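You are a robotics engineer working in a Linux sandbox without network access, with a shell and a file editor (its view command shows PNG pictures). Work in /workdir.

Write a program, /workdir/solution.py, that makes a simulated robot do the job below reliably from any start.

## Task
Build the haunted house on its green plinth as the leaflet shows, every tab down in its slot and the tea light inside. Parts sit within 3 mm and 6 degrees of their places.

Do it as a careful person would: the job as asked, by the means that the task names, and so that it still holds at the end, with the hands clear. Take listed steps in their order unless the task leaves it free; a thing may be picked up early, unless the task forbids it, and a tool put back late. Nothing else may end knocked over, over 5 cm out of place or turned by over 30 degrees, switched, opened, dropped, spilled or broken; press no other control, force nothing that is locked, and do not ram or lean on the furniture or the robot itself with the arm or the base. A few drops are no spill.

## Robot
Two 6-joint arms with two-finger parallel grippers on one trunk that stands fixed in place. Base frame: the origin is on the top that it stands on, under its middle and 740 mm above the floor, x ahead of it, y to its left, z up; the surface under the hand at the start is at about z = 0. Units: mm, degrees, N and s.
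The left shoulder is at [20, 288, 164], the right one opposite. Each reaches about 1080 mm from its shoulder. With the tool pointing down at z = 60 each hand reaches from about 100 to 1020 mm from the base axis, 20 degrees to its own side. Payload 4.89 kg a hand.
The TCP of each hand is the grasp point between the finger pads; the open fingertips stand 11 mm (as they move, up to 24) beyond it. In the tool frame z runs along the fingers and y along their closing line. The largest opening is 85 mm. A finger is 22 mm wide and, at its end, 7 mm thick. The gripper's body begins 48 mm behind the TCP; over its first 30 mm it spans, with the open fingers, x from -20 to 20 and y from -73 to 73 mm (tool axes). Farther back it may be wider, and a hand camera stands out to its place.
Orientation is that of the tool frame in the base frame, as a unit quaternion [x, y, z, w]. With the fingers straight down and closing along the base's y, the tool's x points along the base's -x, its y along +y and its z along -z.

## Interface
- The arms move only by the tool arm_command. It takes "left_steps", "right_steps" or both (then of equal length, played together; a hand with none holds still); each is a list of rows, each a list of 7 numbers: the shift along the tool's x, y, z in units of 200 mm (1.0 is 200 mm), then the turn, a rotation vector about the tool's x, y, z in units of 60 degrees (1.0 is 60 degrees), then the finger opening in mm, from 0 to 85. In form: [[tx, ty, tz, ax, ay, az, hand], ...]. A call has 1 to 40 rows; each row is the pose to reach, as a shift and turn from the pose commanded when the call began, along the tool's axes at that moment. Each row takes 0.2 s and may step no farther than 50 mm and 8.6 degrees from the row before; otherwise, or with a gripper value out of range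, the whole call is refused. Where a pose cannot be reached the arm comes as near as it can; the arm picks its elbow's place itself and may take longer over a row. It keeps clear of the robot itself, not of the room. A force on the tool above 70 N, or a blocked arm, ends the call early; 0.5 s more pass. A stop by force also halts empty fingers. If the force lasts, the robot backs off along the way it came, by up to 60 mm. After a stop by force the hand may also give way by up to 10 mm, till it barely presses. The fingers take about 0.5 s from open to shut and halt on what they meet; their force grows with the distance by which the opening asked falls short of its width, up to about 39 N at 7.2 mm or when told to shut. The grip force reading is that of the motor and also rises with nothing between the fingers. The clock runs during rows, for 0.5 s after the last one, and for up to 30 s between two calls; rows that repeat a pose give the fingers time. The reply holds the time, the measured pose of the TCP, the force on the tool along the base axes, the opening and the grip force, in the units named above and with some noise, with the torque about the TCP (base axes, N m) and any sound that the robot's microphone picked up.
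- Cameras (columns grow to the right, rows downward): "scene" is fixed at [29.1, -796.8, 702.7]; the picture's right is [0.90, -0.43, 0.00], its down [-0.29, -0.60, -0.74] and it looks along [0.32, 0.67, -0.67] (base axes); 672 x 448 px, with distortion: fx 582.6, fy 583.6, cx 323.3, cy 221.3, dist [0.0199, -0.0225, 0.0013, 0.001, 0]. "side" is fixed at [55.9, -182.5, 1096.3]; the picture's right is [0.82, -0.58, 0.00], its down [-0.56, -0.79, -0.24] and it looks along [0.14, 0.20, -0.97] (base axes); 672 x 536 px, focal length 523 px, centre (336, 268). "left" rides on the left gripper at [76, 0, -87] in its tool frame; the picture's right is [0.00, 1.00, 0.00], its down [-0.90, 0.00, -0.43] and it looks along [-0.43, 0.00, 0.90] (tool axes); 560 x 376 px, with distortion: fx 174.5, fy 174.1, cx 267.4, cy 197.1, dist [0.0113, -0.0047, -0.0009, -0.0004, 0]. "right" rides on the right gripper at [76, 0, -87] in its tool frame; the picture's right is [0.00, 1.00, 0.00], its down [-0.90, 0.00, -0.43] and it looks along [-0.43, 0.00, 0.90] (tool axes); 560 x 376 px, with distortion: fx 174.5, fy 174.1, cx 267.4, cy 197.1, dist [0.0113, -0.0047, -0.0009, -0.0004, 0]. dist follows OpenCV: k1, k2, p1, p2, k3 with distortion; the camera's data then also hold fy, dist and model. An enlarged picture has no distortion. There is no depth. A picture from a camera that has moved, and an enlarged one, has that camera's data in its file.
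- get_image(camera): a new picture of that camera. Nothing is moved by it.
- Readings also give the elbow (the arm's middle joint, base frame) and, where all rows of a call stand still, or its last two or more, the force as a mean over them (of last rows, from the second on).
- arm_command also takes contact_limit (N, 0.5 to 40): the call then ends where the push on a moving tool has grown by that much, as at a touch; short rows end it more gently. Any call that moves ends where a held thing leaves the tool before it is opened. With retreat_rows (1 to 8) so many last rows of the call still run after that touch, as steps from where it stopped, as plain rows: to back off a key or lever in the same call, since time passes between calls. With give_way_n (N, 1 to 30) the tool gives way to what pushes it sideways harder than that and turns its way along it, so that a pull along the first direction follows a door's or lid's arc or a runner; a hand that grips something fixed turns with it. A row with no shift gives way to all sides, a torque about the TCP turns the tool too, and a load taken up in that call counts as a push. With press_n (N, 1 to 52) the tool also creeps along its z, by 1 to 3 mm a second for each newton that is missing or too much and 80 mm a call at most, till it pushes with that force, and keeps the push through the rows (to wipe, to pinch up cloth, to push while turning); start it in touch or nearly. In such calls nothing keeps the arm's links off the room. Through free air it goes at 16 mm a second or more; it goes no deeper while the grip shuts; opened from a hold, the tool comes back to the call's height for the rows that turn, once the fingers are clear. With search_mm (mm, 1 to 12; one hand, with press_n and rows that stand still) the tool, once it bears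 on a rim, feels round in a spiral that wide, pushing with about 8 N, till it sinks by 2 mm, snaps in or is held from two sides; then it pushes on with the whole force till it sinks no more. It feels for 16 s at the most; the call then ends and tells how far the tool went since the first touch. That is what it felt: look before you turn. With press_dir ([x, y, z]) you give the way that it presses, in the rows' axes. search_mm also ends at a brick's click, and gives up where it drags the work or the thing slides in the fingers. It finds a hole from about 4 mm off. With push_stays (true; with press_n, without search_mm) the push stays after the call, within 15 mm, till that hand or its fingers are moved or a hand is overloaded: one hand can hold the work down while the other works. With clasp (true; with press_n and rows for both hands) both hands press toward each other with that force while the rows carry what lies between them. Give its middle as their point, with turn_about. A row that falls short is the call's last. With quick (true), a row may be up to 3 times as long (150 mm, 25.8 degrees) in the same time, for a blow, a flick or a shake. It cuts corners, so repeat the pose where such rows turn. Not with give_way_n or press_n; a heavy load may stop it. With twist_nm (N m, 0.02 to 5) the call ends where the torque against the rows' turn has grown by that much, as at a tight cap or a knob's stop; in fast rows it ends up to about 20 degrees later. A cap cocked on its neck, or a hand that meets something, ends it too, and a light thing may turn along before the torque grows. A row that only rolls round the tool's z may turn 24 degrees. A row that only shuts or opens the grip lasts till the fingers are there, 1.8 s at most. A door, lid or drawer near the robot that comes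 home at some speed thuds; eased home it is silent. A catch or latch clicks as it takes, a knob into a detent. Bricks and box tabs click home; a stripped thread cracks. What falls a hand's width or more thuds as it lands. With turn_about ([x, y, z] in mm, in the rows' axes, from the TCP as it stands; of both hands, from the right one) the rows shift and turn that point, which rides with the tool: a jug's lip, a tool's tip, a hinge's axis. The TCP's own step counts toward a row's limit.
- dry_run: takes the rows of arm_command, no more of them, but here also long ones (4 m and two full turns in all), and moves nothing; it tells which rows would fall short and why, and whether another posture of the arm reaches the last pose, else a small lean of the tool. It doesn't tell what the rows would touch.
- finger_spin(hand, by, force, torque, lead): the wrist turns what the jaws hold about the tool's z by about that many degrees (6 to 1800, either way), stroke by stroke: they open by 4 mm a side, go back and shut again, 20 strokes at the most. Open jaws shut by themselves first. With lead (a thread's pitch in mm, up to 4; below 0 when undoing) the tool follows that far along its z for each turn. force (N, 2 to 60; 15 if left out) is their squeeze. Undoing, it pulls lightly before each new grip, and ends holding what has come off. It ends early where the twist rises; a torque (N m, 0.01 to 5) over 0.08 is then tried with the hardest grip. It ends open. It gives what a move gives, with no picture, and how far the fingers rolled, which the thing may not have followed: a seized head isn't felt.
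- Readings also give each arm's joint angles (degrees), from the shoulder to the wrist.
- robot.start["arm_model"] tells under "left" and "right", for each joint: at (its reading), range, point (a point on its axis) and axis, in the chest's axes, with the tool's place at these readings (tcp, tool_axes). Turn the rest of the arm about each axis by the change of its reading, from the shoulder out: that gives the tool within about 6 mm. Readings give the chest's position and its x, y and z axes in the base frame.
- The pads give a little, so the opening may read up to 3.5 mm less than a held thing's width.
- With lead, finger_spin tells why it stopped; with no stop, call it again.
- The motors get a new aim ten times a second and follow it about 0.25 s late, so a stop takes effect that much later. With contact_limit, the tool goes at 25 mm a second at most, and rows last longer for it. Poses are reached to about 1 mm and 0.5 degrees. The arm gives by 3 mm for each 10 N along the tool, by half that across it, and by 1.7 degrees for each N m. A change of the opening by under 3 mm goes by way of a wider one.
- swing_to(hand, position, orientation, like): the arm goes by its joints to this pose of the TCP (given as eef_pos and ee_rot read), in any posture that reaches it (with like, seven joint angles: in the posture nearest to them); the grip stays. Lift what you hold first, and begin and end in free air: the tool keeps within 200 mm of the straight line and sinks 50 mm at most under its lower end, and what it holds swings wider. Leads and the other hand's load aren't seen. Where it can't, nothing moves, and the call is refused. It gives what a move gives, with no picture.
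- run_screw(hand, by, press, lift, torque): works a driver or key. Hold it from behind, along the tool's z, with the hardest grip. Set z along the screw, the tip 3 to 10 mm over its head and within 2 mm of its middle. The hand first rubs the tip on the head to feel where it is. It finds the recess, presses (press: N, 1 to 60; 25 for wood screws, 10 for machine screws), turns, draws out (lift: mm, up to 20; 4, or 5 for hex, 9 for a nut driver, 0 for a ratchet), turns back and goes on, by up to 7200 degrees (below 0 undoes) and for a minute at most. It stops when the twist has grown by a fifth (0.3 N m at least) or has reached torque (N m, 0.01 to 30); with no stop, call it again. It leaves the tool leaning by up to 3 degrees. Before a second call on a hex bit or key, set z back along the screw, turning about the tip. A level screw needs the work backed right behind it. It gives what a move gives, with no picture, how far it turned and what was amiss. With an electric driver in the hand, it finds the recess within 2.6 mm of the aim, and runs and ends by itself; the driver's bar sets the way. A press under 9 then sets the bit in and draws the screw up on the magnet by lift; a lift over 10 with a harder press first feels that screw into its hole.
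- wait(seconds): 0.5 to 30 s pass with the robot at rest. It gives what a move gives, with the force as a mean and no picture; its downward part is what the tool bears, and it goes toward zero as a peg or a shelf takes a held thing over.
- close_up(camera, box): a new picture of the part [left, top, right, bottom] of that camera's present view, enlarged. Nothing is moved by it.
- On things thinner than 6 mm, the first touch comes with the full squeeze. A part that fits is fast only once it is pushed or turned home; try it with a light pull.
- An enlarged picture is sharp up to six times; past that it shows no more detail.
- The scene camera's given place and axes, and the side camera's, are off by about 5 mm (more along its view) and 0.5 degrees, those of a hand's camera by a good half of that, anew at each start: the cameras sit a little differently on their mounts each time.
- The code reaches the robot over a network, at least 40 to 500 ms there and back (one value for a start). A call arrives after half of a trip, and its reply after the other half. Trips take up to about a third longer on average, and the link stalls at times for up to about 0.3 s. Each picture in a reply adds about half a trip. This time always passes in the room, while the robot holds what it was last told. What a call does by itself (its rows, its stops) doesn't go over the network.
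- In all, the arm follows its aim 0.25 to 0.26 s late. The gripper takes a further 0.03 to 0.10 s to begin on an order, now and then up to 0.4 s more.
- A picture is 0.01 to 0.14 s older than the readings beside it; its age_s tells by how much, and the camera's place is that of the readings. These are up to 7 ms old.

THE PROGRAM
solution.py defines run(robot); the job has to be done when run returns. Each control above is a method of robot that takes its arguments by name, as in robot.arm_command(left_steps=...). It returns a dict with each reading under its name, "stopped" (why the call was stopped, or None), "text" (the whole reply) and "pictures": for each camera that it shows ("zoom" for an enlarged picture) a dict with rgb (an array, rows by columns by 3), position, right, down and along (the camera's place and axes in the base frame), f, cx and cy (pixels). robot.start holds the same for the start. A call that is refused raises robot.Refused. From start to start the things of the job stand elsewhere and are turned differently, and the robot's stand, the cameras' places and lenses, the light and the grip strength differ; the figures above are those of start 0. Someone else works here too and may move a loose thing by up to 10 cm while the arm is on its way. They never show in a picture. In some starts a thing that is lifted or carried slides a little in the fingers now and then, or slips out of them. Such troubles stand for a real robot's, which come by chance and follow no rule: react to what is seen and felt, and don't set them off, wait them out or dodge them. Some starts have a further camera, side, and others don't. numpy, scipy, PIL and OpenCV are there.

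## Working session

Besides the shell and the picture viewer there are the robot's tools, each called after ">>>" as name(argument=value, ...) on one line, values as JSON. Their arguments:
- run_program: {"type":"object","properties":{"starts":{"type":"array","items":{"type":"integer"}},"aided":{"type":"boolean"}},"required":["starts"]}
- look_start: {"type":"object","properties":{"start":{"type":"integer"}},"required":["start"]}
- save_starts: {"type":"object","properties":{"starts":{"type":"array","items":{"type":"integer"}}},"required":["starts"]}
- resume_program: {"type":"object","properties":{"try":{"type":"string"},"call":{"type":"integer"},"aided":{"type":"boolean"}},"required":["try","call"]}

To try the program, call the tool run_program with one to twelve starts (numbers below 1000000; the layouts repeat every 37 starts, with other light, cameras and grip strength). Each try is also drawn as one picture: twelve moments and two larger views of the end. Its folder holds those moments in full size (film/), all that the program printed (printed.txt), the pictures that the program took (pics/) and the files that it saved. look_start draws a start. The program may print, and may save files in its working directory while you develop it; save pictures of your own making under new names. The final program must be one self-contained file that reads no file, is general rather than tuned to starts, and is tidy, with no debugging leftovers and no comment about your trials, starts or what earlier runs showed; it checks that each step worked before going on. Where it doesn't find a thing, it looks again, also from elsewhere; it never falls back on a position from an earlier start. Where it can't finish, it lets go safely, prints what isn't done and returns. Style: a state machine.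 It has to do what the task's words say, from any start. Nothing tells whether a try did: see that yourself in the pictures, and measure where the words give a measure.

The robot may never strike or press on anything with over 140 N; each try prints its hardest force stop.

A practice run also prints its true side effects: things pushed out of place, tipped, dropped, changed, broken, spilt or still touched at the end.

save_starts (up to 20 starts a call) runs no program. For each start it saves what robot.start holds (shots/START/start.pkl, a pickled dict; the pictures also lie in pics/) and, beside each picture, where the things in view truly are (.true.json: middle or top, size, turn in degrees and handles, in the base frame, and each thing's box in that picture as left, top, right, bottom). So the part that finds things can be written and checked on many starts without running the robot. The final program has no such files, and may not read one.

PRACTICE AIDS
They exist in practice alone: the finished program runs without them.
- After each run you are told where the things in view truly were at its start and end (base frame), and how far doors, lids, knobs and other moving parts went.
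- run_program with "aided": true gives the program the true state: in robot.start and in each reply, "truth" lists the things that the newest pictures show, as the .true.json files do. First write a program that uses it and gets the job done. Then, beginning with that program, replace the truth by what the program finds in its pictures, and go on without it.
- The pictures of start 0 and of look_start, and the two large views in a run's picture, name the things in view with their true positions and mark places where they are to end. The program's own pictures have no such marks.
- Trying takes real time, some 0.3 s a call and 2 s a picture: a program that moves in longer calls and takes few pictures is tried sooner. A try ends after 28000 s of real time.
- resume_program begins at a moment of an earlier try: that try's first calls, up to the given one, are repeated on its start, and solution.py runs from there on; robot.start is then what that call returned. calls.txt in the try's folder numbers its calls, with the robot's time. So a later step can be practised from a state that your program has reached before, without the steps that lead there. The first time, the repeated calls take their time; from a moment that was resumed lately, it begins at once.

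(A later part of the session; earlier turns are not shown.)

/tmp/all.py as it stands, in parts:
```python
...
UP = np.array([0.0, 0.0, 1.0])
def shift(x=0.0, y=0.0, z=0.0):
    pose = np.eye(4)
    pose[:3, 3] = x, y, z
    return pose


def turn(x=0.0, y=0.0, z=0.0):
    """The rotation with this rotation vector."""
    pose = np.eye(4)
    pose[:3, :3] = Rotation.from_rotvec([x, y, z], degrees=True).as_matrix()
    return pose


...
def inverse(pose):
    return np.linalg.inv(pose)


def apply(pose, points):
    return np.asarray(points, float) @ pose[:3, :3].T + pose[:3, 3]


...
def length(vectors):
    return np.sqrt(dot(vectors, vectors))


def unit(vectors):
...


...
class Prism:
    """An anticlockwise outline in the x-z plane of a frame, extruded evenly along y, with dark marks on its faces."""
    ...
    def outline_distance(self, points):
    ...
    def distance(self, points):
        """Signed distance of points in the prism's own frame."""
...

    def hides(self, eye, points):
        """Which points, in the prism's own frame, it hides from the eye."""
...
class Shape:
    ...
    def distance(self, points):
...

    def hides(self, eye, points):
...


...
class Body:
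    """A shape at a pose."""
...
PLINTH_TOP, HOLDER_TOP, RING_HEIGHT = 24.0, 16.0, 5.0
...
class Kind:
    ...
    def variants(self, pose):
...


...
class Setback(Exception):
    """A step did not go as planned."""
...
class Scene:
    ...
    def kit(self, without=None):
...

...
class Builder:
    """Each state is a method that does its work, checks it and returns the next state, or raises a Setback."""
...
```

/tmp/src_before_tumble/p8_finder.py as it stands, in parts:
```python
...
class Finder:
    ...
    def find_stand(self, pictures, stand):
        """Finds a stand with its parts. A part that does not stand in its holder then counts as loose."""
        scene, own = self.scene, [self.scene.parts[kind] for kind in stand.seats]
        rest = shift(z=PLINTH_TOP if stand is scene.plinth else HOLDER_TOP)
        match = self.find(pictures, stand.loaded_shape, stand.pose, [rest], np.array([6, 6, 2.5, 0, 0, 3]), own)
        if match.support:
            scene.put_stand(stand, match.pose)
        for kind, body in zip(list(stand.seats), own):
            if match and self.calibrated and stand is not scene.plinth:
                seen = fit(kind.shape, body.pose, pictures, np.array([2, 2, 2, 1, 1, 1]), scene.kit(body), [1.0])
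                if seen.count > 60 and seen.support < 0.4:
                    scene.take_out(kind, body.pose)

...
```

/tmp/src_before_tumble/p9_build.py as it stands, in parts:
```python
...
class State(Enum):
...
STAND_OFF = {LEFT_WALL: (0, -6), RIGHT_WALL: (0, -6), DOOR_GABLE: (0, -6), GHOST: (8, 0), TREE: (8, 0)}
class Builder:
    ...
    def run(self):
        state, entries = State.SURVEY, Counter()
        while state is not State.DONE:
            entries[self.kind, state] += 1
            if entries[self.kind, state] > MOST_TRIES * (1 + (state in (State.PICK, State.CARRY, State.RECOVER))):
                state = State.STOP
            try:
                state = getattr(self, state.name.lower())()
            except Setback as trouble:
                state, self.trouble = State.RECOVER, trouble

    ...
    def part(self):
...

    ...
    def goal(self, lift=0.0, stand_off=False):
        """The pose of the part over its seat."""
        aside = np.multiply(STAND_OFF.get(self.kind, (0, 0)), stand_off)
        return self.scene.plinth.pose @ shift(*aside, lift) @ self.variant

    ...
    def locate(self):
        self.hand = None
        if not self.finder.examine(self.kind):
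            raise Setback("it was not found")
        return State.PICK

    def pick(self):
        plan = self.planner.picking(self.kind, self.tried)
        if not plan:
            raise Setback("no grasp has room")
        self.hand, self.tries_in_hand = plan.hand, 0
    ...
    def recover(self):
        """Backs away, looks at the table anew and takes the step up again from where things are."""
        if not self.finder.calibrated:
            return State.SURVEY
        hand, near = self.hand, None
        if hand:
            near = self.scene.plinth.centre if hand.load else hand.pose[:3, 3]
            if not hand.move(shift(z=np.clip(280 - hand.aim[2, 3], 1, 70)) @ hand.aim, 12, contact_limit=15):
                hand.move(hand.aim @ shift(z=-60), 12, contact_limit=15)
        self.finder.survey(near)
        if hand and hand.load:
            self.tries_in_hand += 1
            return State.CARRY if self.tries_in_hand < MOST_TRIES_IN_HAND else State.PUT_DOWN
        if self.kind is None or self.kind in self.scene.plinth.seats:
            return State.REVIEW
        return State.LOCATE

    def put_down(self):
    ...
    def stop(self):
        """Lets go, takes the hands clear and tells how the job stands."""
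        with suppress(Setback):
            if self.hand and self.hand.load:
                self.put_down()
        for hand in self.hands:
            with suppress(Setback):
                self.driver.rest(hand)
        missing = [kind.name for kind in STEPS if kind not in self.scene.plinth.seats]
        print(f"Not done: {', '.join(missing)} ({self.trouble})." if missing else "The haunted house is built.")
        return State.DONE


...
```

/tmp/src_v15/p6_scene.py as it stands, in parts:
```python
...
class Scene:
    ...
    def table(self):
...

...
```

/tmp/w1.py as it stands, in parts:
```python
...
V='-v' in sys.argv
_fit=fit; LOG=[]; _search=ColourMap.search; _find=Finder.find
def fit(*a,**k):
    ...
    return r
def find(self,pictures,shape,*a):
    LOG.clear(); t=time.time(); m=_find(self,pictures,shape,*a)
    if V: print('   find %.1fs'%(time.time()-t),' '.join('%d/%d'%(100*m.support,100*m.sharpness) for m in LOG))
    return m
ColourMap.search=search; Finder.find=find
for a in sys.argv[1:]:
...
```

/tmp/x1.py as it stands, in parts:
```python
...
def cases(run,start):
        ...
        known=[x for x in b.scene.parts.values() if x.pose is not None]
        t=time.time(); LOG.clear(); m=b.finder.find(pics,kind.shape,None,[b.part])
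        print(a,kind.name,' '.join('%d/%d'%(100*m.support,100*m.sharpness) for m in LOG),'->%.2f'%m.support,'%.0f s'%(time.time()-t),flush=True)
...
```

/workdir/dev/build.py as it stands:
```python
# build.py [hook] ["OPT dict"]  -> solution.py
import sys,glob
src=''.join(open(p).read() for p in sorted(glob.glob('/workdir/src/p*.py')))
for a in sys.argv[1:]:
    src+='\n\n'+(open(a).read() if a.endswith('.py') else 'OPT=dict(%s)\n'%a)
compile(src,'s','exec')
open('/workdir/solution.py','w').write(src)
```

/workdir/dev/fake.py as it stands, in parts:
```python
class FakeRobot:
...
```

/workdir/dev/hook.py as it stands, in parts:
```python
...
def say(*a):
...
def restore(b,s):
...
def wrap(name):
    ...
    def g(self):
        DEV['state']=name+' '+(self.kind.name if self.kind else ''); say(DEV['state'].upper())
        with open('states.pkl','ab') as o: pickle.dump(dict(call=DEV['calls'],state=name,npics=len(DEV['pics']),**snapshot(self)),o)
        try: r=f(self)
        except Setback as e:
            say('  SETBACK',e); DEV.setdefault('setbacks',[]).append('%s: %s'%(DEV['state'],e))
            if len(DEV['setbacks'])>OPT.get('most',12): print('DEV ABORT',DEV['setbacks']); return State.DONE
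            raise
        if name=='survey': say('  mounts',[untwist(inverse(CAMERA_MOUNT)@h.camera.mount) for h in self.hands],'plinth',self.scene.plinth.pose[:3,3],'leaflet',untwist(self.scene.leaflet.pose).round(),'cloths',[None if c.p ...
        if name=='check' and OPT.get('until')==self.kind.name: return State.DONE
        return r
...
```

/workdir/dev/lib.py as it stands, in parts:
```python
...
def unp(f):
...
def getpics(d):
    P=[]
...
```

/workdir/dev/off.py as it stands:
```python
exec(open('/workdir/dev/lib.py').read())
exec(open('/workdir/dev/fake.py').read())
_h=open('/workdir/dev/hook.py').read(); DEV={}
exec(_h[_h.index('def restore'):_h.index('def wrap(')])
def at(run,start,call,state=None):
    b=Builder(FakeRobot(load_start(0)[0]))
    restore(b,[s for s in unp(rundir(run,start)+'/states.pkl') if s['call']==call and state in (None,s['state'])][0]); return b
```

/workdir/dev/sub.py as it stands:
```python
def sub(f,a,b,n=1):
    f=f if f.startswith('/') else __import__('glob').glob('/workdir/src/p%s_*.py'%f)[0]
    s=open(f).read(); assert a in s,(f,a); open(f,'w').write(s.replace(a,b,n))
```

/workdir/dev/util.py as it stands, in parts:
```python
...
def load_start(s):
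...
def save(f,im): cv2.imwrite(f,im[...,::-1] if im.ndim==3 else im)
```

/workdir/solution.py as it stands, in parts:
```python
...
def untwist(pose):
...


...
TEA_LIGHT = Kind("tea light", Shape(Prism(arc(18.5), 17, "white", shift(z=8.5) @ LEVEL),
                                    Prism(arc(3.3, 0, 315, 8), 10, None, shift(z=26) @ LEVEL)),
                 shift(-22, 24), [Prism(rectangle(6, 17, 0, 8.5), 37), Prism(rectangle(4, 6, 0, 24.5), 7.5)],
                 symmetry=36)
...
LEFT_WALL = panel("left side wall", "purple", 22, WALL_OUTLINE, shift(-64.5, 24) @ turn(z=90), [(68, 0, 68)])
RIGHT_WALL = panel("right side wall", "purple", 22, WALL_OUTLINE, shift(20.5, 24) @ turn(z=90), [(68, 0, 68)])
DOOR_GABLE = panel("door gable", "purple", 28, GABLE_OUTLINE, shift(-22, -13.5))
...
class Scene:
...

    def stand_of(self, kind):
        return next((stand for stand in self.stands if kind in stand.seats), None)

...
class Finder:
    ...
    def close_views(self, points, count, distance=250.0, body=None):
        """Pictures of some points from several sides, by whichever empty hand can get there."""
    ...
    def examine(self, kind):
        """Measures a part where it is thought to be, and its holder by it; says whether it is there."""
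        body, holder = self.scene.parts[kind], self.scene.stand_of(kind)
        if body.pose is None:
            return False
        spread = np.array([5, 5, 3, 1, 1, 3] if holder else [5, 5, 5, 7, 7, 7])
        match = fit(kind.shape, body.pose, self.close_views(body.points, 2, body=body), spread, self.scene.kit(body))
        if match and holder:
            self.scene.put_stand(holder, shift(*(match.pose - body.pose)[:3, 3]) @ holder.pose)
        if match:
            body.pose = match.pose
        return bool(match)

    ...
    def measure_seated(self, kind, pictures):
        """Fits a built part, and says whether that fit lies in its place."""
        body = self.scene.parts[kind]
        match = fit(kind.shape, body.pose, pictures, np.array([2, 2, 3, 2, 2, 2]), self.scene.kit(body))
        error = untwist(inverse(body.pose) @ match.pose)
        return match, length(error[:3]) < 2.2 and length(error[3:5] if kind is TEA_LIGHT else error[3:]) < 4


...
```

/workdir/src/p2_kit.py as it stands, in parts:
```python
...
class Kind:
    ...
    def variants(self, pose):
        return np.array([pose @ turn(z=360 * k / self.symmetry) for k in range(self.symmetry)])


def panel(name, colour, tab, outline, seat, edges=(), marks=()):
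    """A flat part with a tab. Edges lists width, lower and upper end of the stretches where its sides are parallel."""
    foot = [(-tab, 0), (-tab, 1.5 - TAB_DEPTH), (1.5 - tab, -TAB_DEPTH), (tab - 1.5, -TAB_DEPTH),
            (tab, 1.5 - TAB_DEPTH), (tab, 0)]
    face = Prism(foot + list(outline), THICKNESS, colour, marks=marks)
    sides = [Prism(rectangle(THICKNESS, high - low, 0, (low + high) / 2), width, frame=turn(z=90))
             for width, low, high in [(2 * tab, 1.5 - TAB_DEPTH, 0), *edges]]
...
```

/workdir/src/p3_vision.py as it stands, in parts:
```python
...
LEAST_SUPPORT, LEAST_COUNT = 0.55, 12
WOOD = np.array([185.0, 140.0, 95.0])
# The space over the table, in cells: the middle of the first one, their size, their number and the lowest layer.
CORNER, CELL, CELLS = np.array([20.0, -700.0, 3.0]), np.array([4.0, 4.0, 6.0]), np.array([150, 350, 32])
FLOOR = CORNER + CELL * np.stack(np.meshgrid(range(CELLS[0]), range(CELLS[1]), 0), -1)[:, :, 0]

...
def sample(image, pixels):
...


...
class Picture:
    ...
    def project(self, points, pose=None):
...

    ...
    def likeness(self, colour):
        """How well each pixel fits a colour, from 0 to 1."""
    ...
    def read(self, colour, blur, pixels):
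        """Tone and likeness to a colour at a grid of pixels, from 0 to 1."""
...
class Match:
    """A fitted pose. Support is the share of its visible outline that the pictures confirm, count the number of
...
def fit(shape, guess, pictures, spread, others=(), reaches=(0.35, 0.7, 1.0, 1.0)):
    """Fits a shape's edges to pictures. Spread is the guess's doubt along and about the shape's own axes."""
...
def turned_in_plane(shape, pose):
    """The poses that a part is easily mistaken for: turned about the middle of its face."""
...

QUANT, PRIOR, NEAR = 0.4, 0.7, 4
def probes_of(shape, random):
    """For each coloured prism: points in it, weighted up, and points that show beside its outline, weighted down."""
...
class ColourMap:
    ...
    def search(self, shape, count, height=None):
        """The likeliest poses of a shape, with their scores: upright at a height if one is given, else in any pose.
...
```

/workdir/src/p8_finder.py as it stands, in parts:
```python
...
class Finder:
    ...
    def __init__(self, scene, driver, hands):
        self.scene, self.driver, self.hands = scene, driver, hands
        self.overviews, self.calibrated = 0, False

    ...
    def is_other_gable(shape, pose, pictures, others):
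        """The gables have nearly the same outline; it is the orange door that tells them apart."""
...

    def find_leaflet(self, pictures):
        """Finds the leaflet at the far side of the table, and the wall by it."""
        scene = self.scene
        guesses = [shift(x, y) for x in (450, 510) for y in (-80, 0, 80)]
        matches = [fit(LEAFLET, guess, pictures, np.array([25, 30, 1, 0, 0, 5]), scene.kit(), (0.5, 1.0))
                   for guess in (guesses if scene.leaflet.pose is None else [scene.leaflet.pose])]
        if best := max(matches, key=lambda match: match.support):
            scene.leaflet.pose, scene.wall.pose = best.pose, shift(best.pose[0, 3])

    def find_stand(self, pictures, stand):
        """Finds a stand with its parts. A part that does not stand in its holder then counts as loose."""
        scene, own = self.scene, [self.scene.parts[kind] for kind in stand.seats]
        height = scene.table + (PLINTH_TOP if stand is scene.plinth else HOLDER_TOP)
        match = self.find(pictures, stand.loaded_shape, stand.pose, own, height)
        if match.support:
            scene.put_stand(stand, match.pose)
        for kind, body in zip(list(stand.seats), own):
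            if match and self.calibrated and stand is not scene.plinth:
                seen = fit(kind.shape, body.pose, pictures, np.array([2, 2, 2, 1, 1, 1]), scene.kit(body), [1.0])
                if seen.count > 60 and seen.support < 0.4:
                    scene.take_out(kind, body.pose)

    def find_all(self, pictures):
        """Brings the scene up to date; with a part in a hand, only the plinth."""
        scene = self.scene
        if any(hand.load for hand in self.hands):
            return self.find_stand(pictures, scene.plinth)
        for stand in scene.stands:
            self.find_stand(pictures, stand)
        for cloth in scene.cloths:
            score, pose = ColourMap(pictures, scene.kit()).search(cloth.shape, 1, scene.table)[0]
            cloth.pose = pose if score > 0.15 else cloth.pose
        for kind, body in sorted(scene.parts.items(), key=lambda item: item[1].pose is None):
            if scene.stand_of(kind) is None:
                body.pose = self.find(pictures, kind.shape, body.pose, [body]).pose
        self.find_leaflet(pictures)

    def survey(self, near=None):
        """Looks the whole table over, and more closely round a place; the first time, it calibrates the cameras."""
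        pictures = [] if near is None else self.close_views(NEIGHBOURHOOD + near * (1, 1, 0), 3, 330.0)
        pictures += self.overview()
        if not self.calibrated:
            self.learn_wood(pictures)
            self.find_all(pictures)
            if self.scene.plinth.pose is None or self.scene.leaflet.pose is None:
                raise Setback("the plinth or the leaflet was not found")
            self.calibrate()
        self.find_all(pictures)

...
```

```bash
cd /workdir && python3 - <<'E'
exec(open('dev/sub.py').read())
s=open('src/p3_vision.py').read()
i=s.index('QUANT, PRIOR, NEAR')
s=s[:i]+'''def probes_of(shape, share):
    """For each coloured prism: its colour, points in it with weights above 0 and points round it with weights below.

    Of the points round it, that share is kept which the shape itself hides least often."""
    random, coloured = np.random.default_rng(0), [prism for prism in shape.prisms if prism.colour]
    for prism in coloured:
        inside, around = (apply(prism.frame, random.uniform(prism.low - margin, prism.high + margin, (2000, 3)))
                          for margin in (0, 15))
        around = around[np.abs(shape.distance(around) - 10) < 5][:400]
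        hidden = np.mean([shape.hides(eye, around) for eye in 500 * unit(random.normal(size=(30, 3)))], 0)
        count = 90 // len(coloured) + 20
        inside, around = inside[shape.distance(inside) < 0][:count], around[hidden <= np.quantile(hidden, share)][:count]
        weights = np.r_[np.full(len(inside), 1 / len(inside)), np.full(len(around), -1 / len(around))]
        yield prism.colour, np.concatenate([inside, around]), weights / len(coloured)


def ranked(scores, places):
    """The indices from the best score to the worst, where a score counts less for each better one near it."""
    order = np.argsort(-scores)
    squares = places[order, :2] // 120 @ (1, 100)
    ranks = np.zeros(len(order))
    for square in np.unique(squares):
        ranks[squares == square] = np.arange((squares == square).sum())
    return order[np.argsort(0.04 * np.log(ranks + 1) - scores[order])]


class ColourMap:
    """How much of each colour a set of pictures shows in the space over the table, apart from known bodies."""

    def __init__(self, pictures, known):
        self.pictures, self._volumes = pictures, {}
        self.masks = [picture.mask(known) for picture in pictures]

    def volume(self, colour):
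        """The colour's share in each cell, with a border of empty cells."""
        if colour not in self._volumes:
            sums = np.zeros((*CELLS[::-1], 2), np.float32)
            for picture, mask in zip(self.pictures, self.masks):
                layer = np.dstack([mask * cv2.GaussianBlur(picture.likeness(colour), (0, 0), 1.5), mask])
                for level, total in enumerate(sums):
                    total += sample(layer, picture.project(FLOOR + UP * CELL[2] * level))
            self._volumes[colour] = np.pad(sums[..., 0] / (sums[..., 1] + 0.5), np.c_[BORDER, BORDER][::-1]).T
        return self._volumes[colour]

    def scan(self, shape, rest, count):
        """Scores and poses of the best places for a shape that lies as at rest, but shifted and turned on the table."""
        yaws = np.arange(0, 360, np.clip(np.degrees(7 / shape.radius), 3, 20))
        scores = np.zeros((len(yaws), CELLS[1], CELLS[0]), np.float32)
        for colour, points, weights in probes_of(shape, 1.0):
            volume = self.volume(colour).T
            for score, yaw in zip(scores, yaws):
                cells = np.rint((apply(turn(z=yaw) @ rest, points) - UP * CORNER[2]) / CELL).astype(int) + BORDER
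                for (i, j, level), weight in zip(np.maximum(cells, 0), weights.astype(np.float32)):
                    score += weight * volume[level, j:j + CELLS[1], i:i + CELLS[0]]
        places = []
        while scores.any() and len(places) < count:
            k, j, i = np.unravel_index(scores.argmax(), scores.shape)
            places.append((scores[k, j, i], shift(*FLOOR[j, i, :2]) @ turn(z=yaws[k]) @ rest))
            alike = np.abs((yaws - yaws[k] + 180) % 360 - 180) < (25 if shape.radius > 30 else 181)
            scores[alike, max(j - 6, 0):j + 7, max(i - 6, 0):i + 7] = -1
        return places

    def patches(self, colour, size, count, random):
        """Random places, drawn from where a colour stands out from its surroundings of this size."""
        volume = self.volume(colour)
        chances = np.maximum(volume - uniform_filter(volume, (size / CELL).astype(int)), 0).ravel() ** 3 + 1e-12
        cells = random.choice(len(chances), count, p=chances / chances.sum(dtype=float))
        return CORNER + CELL * (np.transpose(np.unravel_index(cells, volume.shape)) - BORDER)

    def scores(self, probes, turns, places):
        """How well the colours fit a shape's probes at many poses, given as rotations and places."""
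        scores, axes = np.zeros(len(places)), turns.as_matrix().transpose(0, 2, 1) / CELL
        for colour, points, weights in probes:
            cells = (points @ axes + (places - CORNER)[:, None] / CELL + BORDER + 0.5).astype(np.int32)
            scores += self.volume(colour)[tuple(np.clip(cells, 0, CELLS + BORDER).T)].T @ weights
        return scores

    def tumble(self, shape, count):
        """The likeliest poses of a shape that may lie, lean or stand in any way.

        Many guesses start at patches of its colour and each climbs by random steps, while the worst are given up."""
        random, probes, found = np.random.default_rng(0), list(probes_of(shape, 0.4)), []
        colour, points, weights = probes[0]
        turns = Rotation.from_quat(random.normal(size=(12000, 4)))
        places = self.patches(colour, 2 * shape.radius, len(turns), random)
        places -= turns.apply(random.choice(points[weights > 0], len(turns)))
        scores = self.scores(probes, turns, places)
        for step, kept in zip(np.geomspace(20, 2, 40), np.geomspace(6000, 300, 40).astype(int)):
            best = ranked(scores, places + turns.apply(shape.centre))[:kept]
            turns, places, scores = turns[best], places[best], scores[best]
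            moves = random.normal(size=(2, kept, 3)) * random.uniform(0.2, 1, (kept, 1)) * step
            new_turns = Rotation.from_rotvec(moves[0] / shape.radius) * turns
            new_places = places + moves[1] / 2 + turns.apply(shape.centre) - new_turns.apply(shape.centre)
            new_scores = self.scores(probes, new_turns, new_places)
            better = (new_scores > scores)[:, None]
            turns = Rotation.from_quat(np.where(better, new_turns.as_quat(), turns.as_quat()))
            places, scores = np.where(better, new_places, places), np.maximum(new_scores, scores)
        for k in ranked(scores, places + turns.apply(shape.centre)):
            pose = shift(*places[k]) @ turn(*turns[k].as_rotvec(degrees=True))
            points = apply(pose, shape.points[::5])
            if len(found) < count and all(Body(shape, other).distance(points).max() > 9 for other in found):
                found.append(pose)
        return found
'''
open('src/p3_vision.py','w').write(s)
sub('3','''# The space over the table, in cells: the middle of the first one, their size, their number and the lowest layer.
CORNER, CELL, CELLS = np.array([20.0, -700.0, 3.0]), np.array([4.0, 4.0, 6.0]), np.array([150, 350, 32])
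''','''# The space over the table, in cells: the middle of the first one, their size, their number and that round them.
CORNER, CELL, CELLS, BORDER = np.array([(20, -700, 3), (4, 4, 6), (145, 350, 32), (50, 50, 1)])
''')
s=open('src/p8_finder.py').read(); i=s.index('    def find(self'); j=s.index('    def find_leaflet')
s=s[:i]+'''    def find(self, pictures, shape, last, own, rest, loose=False):
        """Fits a shape where it was last, failing that where it may be at rest, and if it is loose, in any pose."""
        scene, leniency = self.scene, 0.0 if self.calibrated else 0.2
        known = [body for body in scene.parts.values() if body.pose is not None and body not in own]
        cloths = [cloth for cloth in scene.cloths if cloth.pose is not None and loose]
        spread = np.array([6, 6, 6, 10, 10, 10] if loose else [6, 6, 2.5, 0, 0, 3])
        matches = [] if last is None else [fit(shape, last, pictures, spread / 2, known)]

        def plausible(match):
            return (match.support > LEAST_SUPPORT - leniency and match.count >= LEAST_COUNT
                    and Body(shape, match.pose).points[:, 2].min() > scene.table - 6 - 20 * leniency
                    and not self.is_other_gable(shape, match.pose, pictures, known))

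        def reached(support):
            return any(match.support > support - leniency and plausible(match) for match in matches)

        def try_out(poses, least):
            for rank, pose in enumerate(poses):
                if rank < least or not reached(0.85):
                    matches.append(fit(shape, pose, pictures, spread, known, (0.5, 1.0)))

        if not reached(0.72):
            colours = ColourMap(pictures, [*known, *cloths, scene.leaflet])
            try_out([pose for _, pose in colours.scan(shape, shift(z=scene.table) @ rest, 6)], 3)
            if loose and not reached(0.85):
                try_out(ColourMap(pictures, known + cloths).tumble(shape, 12), 3)
                try_out(turned_in_plane(shape, max(matches, key=lambda match: match.merit).pose), 0)
        return max(filter(plausible, matches), key=lambda match: match.merit, default=Match(last))

'''+s[j:]
open('src/p8_finder.py','w').write(s)
sub('8','''        height = scene.table + (PLINTH_TOP if stand is scene.plinth else HOLDER_TOP)
        match = self.find(pictures, stand.loaded_shape, stand.pose, own, height)
''','''        rest = shift(z=PLINTH_TOP if stand is scene.plinth else HOLDER_TOP)
        match = self.find(pictures, stand.loaded_shape, stand.pose, own, rest)
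''')
sub('8','''        for stand in scene.stands:
            self.find_stand(pictures, stand)
        for cloth in scene.cloths:
            score, pose = ColourMap(pictures, scene.kit()).search(cloth.shape, 1, scene.table)[0]
            cloth.pose = pose if score > 0.15 else cloth.pose
''','''        self.find_leaflet(pictures)
        for stand in scene.stands:
            self.find_stand(pictures, stand)
        for cloth in scene.cloths:
            for score, pose in ColourMap(pictures, scene.kit()).scan(cloth.shape, np.eye(4), 1):
                cloth.pose = pose if score > 0.15 else cloth.pose
''')
sub('8','''body.pose, [body]).pose
        self.find_leaflet(pictures)
''','''body.pose, [body], kind.rest, True).pose
''')
sub('8','''        if best := max(matches, key=lambda match: match.support):
            scene.leaflet.pose, scene.wall.pose = best.pose, shift(best.pose[0, 3])
''','''        if best := max(matches, key=lambda match: match.support):
            scene.leaflet.pose, scene.wall.pose = best.pose, shift(best.pose[0, 3])
        if scene.leaflet.pose is None:
            raise Setback("the leaflet was not found")
''')
sub('8','''            if self.scene.plinth.pose is None or self.scene.leaflet.pose is None:
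                raise Setback("the plinth or the leaflet was not found")''','''            if self.scene.plinth.pose is None:
                raise Setback("the plinth was not found")''')
sub('2','''for k in range(self.symmetry)])
''','''for k in range(self.symmetry)])

    @property
    def rest(self):
        """Its usual pose on the table: flat if it has a tab, else upright."""
        pose = turn(x=90 * bool(self.tab))
        points = apply(pose, self.shape.points)
        return shift(*-points[:, :2].mean(0), 1 - points[:, 2].min()) @ pose
''')
s=open('/tmp/w1.py').read().replace('_search=ColourMap.search','_search=ColourMap.scan').replace('ColourMap.search=search','ColourMap.scan=search'); open('/tmp/w1.py','w').write(s)
s=open('/tmp/x1.py').read().replace('[b.part])','[b.part],kind.rest,True)'); open('/tmp/x1.py','w').write(s)
E
export OMP_NUM_THREADS=1; python3 /tmp/w1.py -v 25:56 > /tmp/o1 2>&1 & python3 /tmp/w1.py -v 26:39 > /tmp/o2 2>&1; wait; cat /tmp/o1 /tmp/o2
```

```text
   search 1.8s 0.20@204,20,14 0.19@208,20,14 0.17@208,32,14 0.16@192,24,14 0.16@204,-8,14 0.16@204,48,14
   find 13.5s 44/26 83/50 17/9
   search 2.9s 0.34@224,300,65 0.30@224,364,65 0.23@224,272,65 0.22@148,380,65 0.21@224,336,65 0.20@224,392,65
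   find 26.0s 71/43 51/27 68/40
   search 4.8s 0.27@220,-280,51 0.15@308,368,51 0.15@224,-308,51 0.14@76,-140,51 0.14@364,384,51 0.14@336,380,51
   find 28.0s 74/45 35/18 57/32
   search 2.7s 0.56@428,-396,62
   search 2.7s 0.55@416,408,62
   search 1.2s 0.52@264,496,16 0.44@128,668,16 0.42@100,664,16 0.32@72,656,16 0.31@344,664,16 0.31@156,660,16
Traceback (most recent call last):
  File "/tmp/w1.py", line 21, in <module>
    t=time.time(); b.finder.learn_wood(P); b.finder.find_all(P); sc=b.scene; out=[]
                                           ~~~~~~~~~~~~~~~~~^^^
  File "/tmp/all.py", line 1562, in find_all
    body.pose = self.find(pictures, kind.shape, body.pose, [body], kind.rest, True).pose
                ~~~~~~~~~^^^^^^^^^^^^^^^^^^^^^^^^^^^^^^^^^^^^^^^^^^^^^^^^^^^^^^^^^^
  File "/tmp/w1.py", line 11, in find
    LOG.clear(); t=time.time(); m=_find(self,pictures,shape,*a)
                                  ~~~~~^^^^^^^^^^^^^^^^^^^^^^^^
  File "/tmp/all.py", line 1521, in find
    try_out(ColourMap(pictures, known + cloths).tumble(shape, 12), 3)
            ~~~~~~~~~~~~~~~~~~~~~~~~~~~~~~~~~~~~~~~~~~^^^^^^^^^^^
  File "/tmp/all.py", line 686, in tumble
    places -= turns.apply(random.choice(points[weights > 0], len(turns)))
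numpy._core._exceptions._UFuncOutputCastingError: Cannot cast ufunc 'subtract' output from dtype('float64') to dtype('int64') with casting rule 'same_kind'
   search 2.2s 0.30@200,-8,14 0.29@196,-8,14 0.24@192,-20,14 0.24@192,12,14 0.24@196,8,14 0.24@196,-24,14
   find 16.0s 91/56 41/27 20/11
   search 2.9s 0.39@272,304,65 0.33@272,368,65 0.27@272,396,65 0.26@272,276,65 0.24@272,332,65 0.24@196,376,65
   find 22.7s 79/48 53/29 59/29
   search 4.9s 0.30@268,-280,51 0.17@264,-308,51 0.17@192,-352,51 0.16@256,-260,51 0.15@284,-120,51 0.15@292,-216,51
   find 27.6s 76/46 57/33 32/19
   search 2.2s 0.57@476,-404,62
   search 1.9s 0.55@460,396,62
   search 0.8s 0.64@404,-27,16 0.42@580,-196,16 0.41@124,676,16 0.40@96,672,16 0.36@232,200,16 0.32@552,-196,16
   find 2.9s 91/56 37/21 17/9
   search 2.6s 0.37@272,-196,41 0.34@272,-196,41 0.29@300,-196,41 0.25@244,-192,41 0.23@272,-204,41 0.21@312,-188,41
   find 8.9s 84/56 84/56 84/56
26:39 plinth 2/-0/0 | h1 2/0/0 | h2 2/0/0 | roof 1/0/0 | tea 2/142/2 | c1 6/90/0 | c2 26/21/0 | leaf 2/-0/0 95 s
```

```bash
cd /workdir && python3 - <<'E'
exec(open('dev/sub.py').read())
sub('3','''        places = self.patches(colour, 2 * shape.radius, len(turns), random)
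        places -= turns.apply(random.choice(points[weights > 0], len(turns)))
''','''        inner = turns.apply(random.choice(points[weights > 0], len(turns)))
        places = self.patches(colour, 2 * shape.radius, len(turns), random) - inner
''')
E
export OMP_NUM_THREADS=1; python3 /tmp/w1.py -v 25:56 > /tmp/o1 2>&1 & python3 /tmp/x1.py 26:39 26:57 21:34 > /tmp/o2 2>&1; wait; tail -5 /tmp/o1; cat /tmp/o2
```

```text
   search 1.1s 0.52@264,496,16 0.44@128,668,16 0.42@100,664,16 0.32@72,656,16 0.31@344,664,16 0.31@156,660,16
   find 22.2s 64/44 15/7 52/24 5/9 50/35 7/8 53/32 58/32 49/23 54/30 49/32 48/27 38/22 51/29 51/29 35/21 47/29 58/28 59/32 60/33 55/28 65/48
   search 1.6s 0.41@120,-188,41 0.40@120,-188,41 0.30@92,-180,41 0.27@148,-196,41 0.23@124,-192,41 0.23@120,-196,41
   find 6.4s 74/53 74/53 68/42
25:56 plinth 2/-0/0 | h1 3/-0/0 | h2 2/-0/0 | roof 4/-0/10 | tea 20/179/176 | c1 8/69/0 | c2 28/18/0 | leaf 1/-0/0 91 s
26:39 left side wall 35/19 40/23 37/20 31/18 40/22 42/24 61/38 47/26 67/42 68/43 63/43 41/23 59/38 46/27 66/42 54/30 40/25 57/34 47/31 73/51 92/65 ->0.93 32 s
    at [232. 322.  50.] tilt 89
26:39 door gable 38/20 45/23 30/15 33/18 28/14 43/23 40/22 42/21 44/22 42/23 41/21 47/23 31/19 44/24 38/21 33/18 40/20 42/22 40/22 36/20 44/22 37/20 41/20 40/21 40/22 ->0.00 54 s
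    at [211.   4.  27.] tilt 69
26:57 left side wall 62/43 99/77 62/43 ->1.00 8 s
    at [406. 251.   3.] tilt 90
26:57 door gable 44/23 19/10 23/12 19/10 20/10 20/11 90/61 41/22 90/61 ->0.90 22 s
    at [369. 346.  45.] tilt 90
21:34 tea light 76/47 31/18 15/8 6/4 11/6 16/7 41/22 45/20 55/25 76/47 75/47 36/21 43/23 49/23 76/47 58/33 34/21 46/23 77/41 45/22 48/23 76/53 62/35 55/26 41/20 ->0.77 30 s
    at [175. 386.  16.] tilt 0
```

```bash
cd /workdir && python3 - <<'E'
exec(open('dev/sub.py').read())
s=open('src/p3_vision.py').read()
i=s.index('        count = 90 // len(coloured) + 20'); j=s.index('def ranked(')
s=s[:i]+'''        count = 90 // len(coloured) + 20
        inside, around = inside[shape.distance(inside) < 0][:count], around[hidden <= np.quantile(hidden, share)][:count]
        signs = np.ones(len(inside))
        for mark in prism.marks:
            signs[Prism(mark[::-1], 1).outline_distance(apply(inverse(prism.frame), inside)) < 0] = -1
        weights = np.r_[signs / (signs > 0).sum(), np.full(len(around), -1 / len(around))]
        yield prism.colour, np.concatenate([inside, around]), weights / len(coloured)


'''+s[j:]
open('src/p3_vision.py','w').write(s)
sub('3','def tumble(self, shape, count):','def tumble(self, shape, count, random):')
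sub('3','random, probes, found = np.random.default_rng(0), list(probes_of(shape, 0.4)), []','probes, found = list(probes_of(shape, 0.4)), []')
sub('8','.tumble(shape, 12), 3)','.tumble(shape, 12, self.random), 3)')
sub('8','if loose and not reached(0.85):','if loose and self.calibrated and not reached(0.85):')
sub('8','self.overviews, self.calibrated = 0, False','self.overviews, self.calibrated, self.random = 0, False, np.random.default_rng(0)')
E
cat > /tmp/x7.py <<'E'
src=open('/tmp/x1.py').read(); exec(src.split('ims=[]')[0])
import os
for a in sys.argv[1:]:
    run,start,*which=map(int,a.split(':')); d,C=cases(run,start); P=getpics(d)
    for w in which or range(len(C)):
        s,n=C[w]; b=Builder(FakeRobot(load_start(0)[0])); restore(b,s); pics=P[s['npics']:n['npics']]; kind=b.kind
        known=[x for x in b.scene.parts.values() if x.pose is not None]; f='/tmp/true_%d_%d_%d.npy'%(run,start,w)
        cm=ColourMap(pics,known+[c for c in b.scene.cloths if c.pose is not None])
        for k in range(4):
            if os.path.exists(f): break
            m=b.finder.find(pics,kind.shape,None,[b.part],kind.rest,True)
            if m.support>.75: np.save(f,m.pose)
        T=np.load(f); out=[]; pr=list(probes_of(kind.shape,.4)); sc=lambda p: cm.scores(pr,Rotation.from_matrix(p[None,:3,:3]),p[None,:3,3])[0]
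        for seed in range(5):
            r=cm.tumble(kind.shape,12,np.random.default_rng(seed))
            e=[min(length(apply(v,kind.shape.points)-apply(p,kind.shape.points)).max() for v in kind.variants(T)) for p in r]
            k=next((k for k,x in enumerate(e) if x<18),None); out.append('%s(%d|%.2f)'%(k,min(e),sc(r[0])))
        print(a,w,kind.name,'true %.2f'%sc(T),*out,flush=True)
E
export OMP_NUM_THREADS=1; python3 /tmp/x7.py 26:39 26:44 > /tmp/o1 2>&1 & python3 /tmp/x7.py 26:57 26:48 21:34 > /tmp/o2 2>&1; wait; cat /tmp/o1 /tmp/o2
```

```text
26:39 0 left side wall true 0.44 0(9|0.47) 10(17|0.43) None(22|0.44) 11(17|0.46) 0(8|0.48)
26:39 1 door gable true 0.43 None(30|0.38) 0(14|0.48) 0(6|0.44) 0(11|0.41) 0(9|0.45)
26:44 0 left side wall true 0.69 0(8|0.68) 0(3|0.70) 0(5|0.70) 0(5|0.69) 0(3|0.68)
26:57 0 left side wall true 0.76 0(12|0.69) 0(4|0.76) 0(4|0.75) 0(3|0.76) 0(6|0.74)
26:57 1 door gable true 0.52 2(11|0.36) 0(10|0.38) 0(7|0.46) 0(5|0.46) 0(14|0.41)
26:48 0 left side wall true 0.68 0(8|0.69) 0(7|0.66) 0(3|0.68) 0(8|0.69) 0(4|0.67)
26:48 1 door gable true 0.61 0(9|0.61) 3(16|0.56) 0(12|0.58) 0(12|0.55) 0(15|0.61)
21:34 0 tea light true 0.64 4(7|0.74) 6(15|0.74) 0(9|0.73) 0(5|0.73) 0(10|0.73)
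```

```bash
cd /workdir && python3 - <<'E'
exec(open('dev/sub.py').read())
sub('3','''        for step, kept in zip(np.geomspace(20, 2, 40), np.geomspace(6000, 300, 40).astype(int)):''','''        for step, kept in zip(np.geomspace(25, 4, 90), np.geomspace(4000, 250, 90).astype(int)):''')
sub('3','''            moves = random.normal(size=(2, kept, 3)) * random.uniform(0.2, 1, (kept, 1)) * step
            new_turns = Rotation.from_rotvec(moves[0] / shape.radius) * turns
            new_places = places + moves[1] / 2 + turns.apply(shape.centre) - new_turns.apply(shape.centre)
''','''            moves = random.normal(size=(2, kept, 3)) * random.uniform(size=(2, kept, 3)) ** 3 * step
            new_turns = turns * Rotation.from_rotvec(2 * moves[0] / shape.radius)
            new_places = places + turns.apply(shape.centre + moves[1]) - new_turns.apply(shape.centre)
''')
E
export OMP_NUM_THREADS=1; python3 /tmp/x7.py 26:39 26:44 > /tmp/o1 2>&1 & time python3 /tmp/x7.py 26:57 26:48 21:34 > /tmp/o2 2>&1; wait; cat /tmp/o1 /tmp/o2
```

```text
26:39 0 left side wall true 0.44 0(5|0.49) 0(6|0.50) 0(10|0.50) 0(7|0.50) 0(6|0.50)
26:39 1 door gable true 0.43 0(9|0.48) 0(7|0.50) 0(6|0.48) 0(11|0.47) 1(7|0.49)
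26:44 0 left side wall true 0.69 0(3|0.72) 0(1|0.73) 0(7|0.71) 0(4|0.72) 0(4|0.72)
26:57 0 left side wall true 0.76 0(5|0.76) 0(5|0.76) 0(5|0.76) 0(8|0.75) 0(2|0.77)
26:57 1 door gable true 0.52 0(5|0.50) 0(3|0.49) 0(6|0.47) 0(4|0.50) 0(5|0.51)
26:48 0 left side wall true 0.68 0(2|0.69) 0(4|0.70) 0(5|0.69) 0(3|0.69) 0(2|0.69)
26:48 1 door gable true 0.61 0(7|0.62) 0(3|0.62) 0(1|0.62) 0(9|0.59) 0(8|0.61)
21:34 0 tea light true 0.64 1(15|0.74) None(19|0.74) None(18|0.74) 0(13|0.74) 2(7|0.73)
real	1m17.406s
user	1m54.456s
sys	0m6.743s
```

```bash
cd /workdir && python3 - <<'E'
exec(open('dev/lib.py').read())
R={}
for d in glob.glob('runs/02[1-6]_start*'):
    if d.endswith('026_start57'): continue
    try: F=unp(d+'/fits.pkl')
    except Exception: continue
    G={}
    for f in F:
        if f['name'] not in ('plinth','holder','leaflet') and len(f['pics'])<4: G.setdefault((f['state'].split()[0],f['name'],tuple(f['pics'])),[]).append(f['support'])
    for (st,n,p),v in G.items(): R.setdefault(st,[]).append((round(max(v),2),n,d[5:],p[0] if p else None))
for k,v in R.items(): v.sort(); print(k,len(v),v[:7])
E
```

```text
locate 129 [(np.float64(0.66), 'tea light', '021_start34', 28), (np.float64(0.7), 'tea light', '025_start65', 16), (np.float64(0.72), 'tea light', '021_start19', 40), (np.float64(0.72), 'tea light', '021_start34', 16), (np.float64(0.72), 'tea light', '026_start48', 16), (np.float64(0.73), 'tea light', '025_start56', 28), (np.float64(0.75), 'tea light', '021_start19', 28)]
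pick 129 [(np.float64(0.07), 'tea light', '021_start8', 18), (np.float64(0.74), 'tea light', '021_start34', 30), (np.float64(0.76), 'tea light', '021_start19', 18), (np.float64(0.78), 'tea light', '021_start34', 18), (np.float64(0.78), 'tea light', '025_start38', 18), (np.float64(0.78), 'tea light', '025_start52', 18), (np.float64(0.79), 'tea light', '026_start48', 18)]
carry 135 [(np.float64(0.74), 'ghost', '025_start65', 74), (np.float64(0.76), 'tree', '021_start34', 97), (np.float64(0.76), 'tree', '025_start65', 83), (np.float64(0.79), 'tea light', '025_start38', 19), (np.float64(0.79), 'tea light', '025_start65', 19), (np.float64(0.79), 'tea light', '026_start48', 19), (np.float64(0.8), 'gravestone', '021_start34', 115)]
lower 114 [(np.float64(0.77), 'ghost', '021_start19', 104), (np.float64(0.77), 'ghost', '025_start65', 76), (np.float64(0.78), 'ghost', '025_start52', 77), (np.float64(0.79), 'tea light', '025_start38', 21), (np.float64(0.79), 'tea light', '026_start48', 21), (np.float64(0.8), 'ghost', '025_start46', 80), (np.float64(0.8), 'ghost', '025_start56', 185)]
check 113 [(np.float64(0.81), 'fence', '025_start65', 96), (np.float64(0.83), 'ghost', '025_start65', 78), (np.float64(0.84), 'tea light', '025_start52', 23), (np.float64(0.85), 'ghost', '021_start8', 92), (np.float64(0.85), 'ghost', '025_start52', 79), (np.float64(0.86), 'fence', '021_start34', 110), (np.float64(0.86), 'fence', '025_start72', 102)]
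hand_over 39 [(np.float64(0.91), 'back gable', '025_start56', 62), (np.float64(0.95), 'left side wall', '026_start44', 55), (np.float64(0.95), 'left side wall', '026_start48', 141), (np.float64(0.96), 'back gable', '025_start56', 64), (np.float64(0.96), 'left side wall', '026_start48', 49), (np.float64(0.97), 'back gable', '025_start56', 130), (np.float64(0.98), 'back gable', '025_start56', 40)]
review 109 [(np.float64(0.79), 'right side wall', '025_start65', 59), (np.float64(0.8), 'right side wall', '026_start48', 95), (np.float64(0.8), 'tree', '021_start34', 121), (np.float64(0.82), 'ghost', '021_start19', 128), (np.float64(0.82), 'left side wall', '025_start56', 168), (np.float64(0.82), 'right side wall', '025_start38', 61), (np.float64(0.82), 'tea light', '025_start38', 61)]
```

```bash
cd /workdir && python3 - <<'E'
exec(open('dev/sub.py').read())
sub('8','''            return (match.support > LEAST_SUPPORT - leniency and match.count >= LEAST_COUNT
                    and Body(shape, match.pose).points[:, 2].min() > scene.table - 6 - 20 * leniency
                    and not self.is_other_gable(shape, match.pose, pictures, known))
''','''            body = Body(shape, match.pose)
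            return (match.support > LEAST_SUPPORT - leniency and match.count >= LEAST_COUNT
                    and body.points[:, 2].min() > scene.table - 6 - 20 * leniency
                    and all(length(other.centre - body.centre) > 4 for other in known)
                    and not self.is_other_gable(shape, match.pose, pictures, known))
''')
sub('8','''        spread = np.array([5, 5, 3, 1, 1, 3] if holder else [5, 5, 5, 7, 7, 7])
        match = fit(kind.shape, body.pose, self.close_views(body.points, 2, body=body), spread, self.scene.kit(body))
''','''        spread = np.array([5, 5, 3, 1, 1, 3] if holder else [5, 5, 5, 7, 7, 7])
        match = fit(kind.shape, body.pose, self.close_views(body.points, 2, body=body), spread, self.scene.kit(body))
''')
sub('8','''        """Fits a built part, and says whether that fit lies in its place."""
        body = self.scene.parts[kind]
        match = fit(kind.shape, body.pose, pictures, np.array([2, 2, 3, 2, 2, 2]), self.scene.kit(body))
        error = untwist(inverse(body.pose) @ match.pose)
        return match, length(error[:3]) < 2.2 and length(error[3:5] if kind is TEA_LIGHT else error[3:]) < 4
''','''        """Fits a built part, and says whether that fit lies in its place."""
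        body = self.scene.parts[kind]
        match = fit(kind.shape, body.pose, pictures, np.array([2, 2, 3, 2, 2, 2]), self.scene.kit(body))
        return match, self.scene.seat_taken(kind, match.pose) is not None
''')
sub('6','''    def stand_of(self, kind):''','''    def seat_taken(self, kind, pose):
        """The variant of its seat on the plinth that a part at this pose sits in, if it does."""
        for seat in kind.variants(kind.seat):
            error = untwist(inverse(self.plinth.pose @ seat) @ pose)
            if length(error[:3]) < 2.2 and length(error[3:]) < 4:
                return seat
        return None

    def stand_of(self, kind):''')
sub('6','''            if length(error[:3]) < 2.2 and length(error[3:]) < 4:''','''            if length(error[:3]) < 2.2 and length(error[3:5]) < 4 and abs(error[5]) < 5.5:''')
sub('9','''            raise Setback("it was not found")
        return State.PICK
''','''            raise Setback("it was not found")
        seat = self.scene.seat_taken(self.kind, self.part.pose)
        if seat is None:
            return State.PICK
        self.scene.plinth.seats[self.kind] = seat
        return State.NEXT_STEP
''')
sub('9','''        if self.kind is None or self.kind in self.scene.plinth.seats:
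            return State.REVIEW
        return State.LOCATE
''','''        return State.REVIEW if self.scene.plinth.seats else State.NEXT_STEP
''')
sub('9','''        aside = np.multiply(STAND_OFF.get(self.kind, (0, 0)), stand_off)
''','''        hemmed_in = self.kind in (LEFT_WALL, RIGHT_WALL) and DOOR_GABLE in self.scene.plinth.seats
        aside = np.multiply(STAND_OFF.get(self.kind, (0, 0)), stand_off and not hemmed_in)
''')
sub('9','''            except Setback as trouble:
                state, self.trouble = State.RECOVER, trouble''','''            except Exception as trouble:  # a Setback or anything unforeseen: the hands must not be left as they are
                state, self.trouble = State.RECOVER, trouble''')
sub('9','with suppress(Setback):','with suppress(Exception):',2)
sub('9','(State.PICK, State.CARRY, State.RECOVER))):','(State.PICK, State.CARRY, State.RECOVER))):')
sub('/workdir/dev/hook.py','''        except Setback as e:
            say(''','''        except Exception as e:
            if not isinstance(e,Setback): say('  SETBACK EXC',traceback.format_exc())
            say(''')
E
grep -n "entries" src/p9_build.py; python3 dev/build.py dev/hook.py "most=24,drop=['roof','ghost','tree','fence','gravestone'],when=(0.05,.9)" && python3 -m pyflakes solution.py 2>/dev/null | head
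```

```text
46:        state, entries = State.SURVEY, Counter()
48:            entries[self.kind, state] += 1
49:            if entries[self.kind, state] > MOST_TRIES * (1 + (state in (State.PICK, State.CARRY, State.RECOVER))):
```

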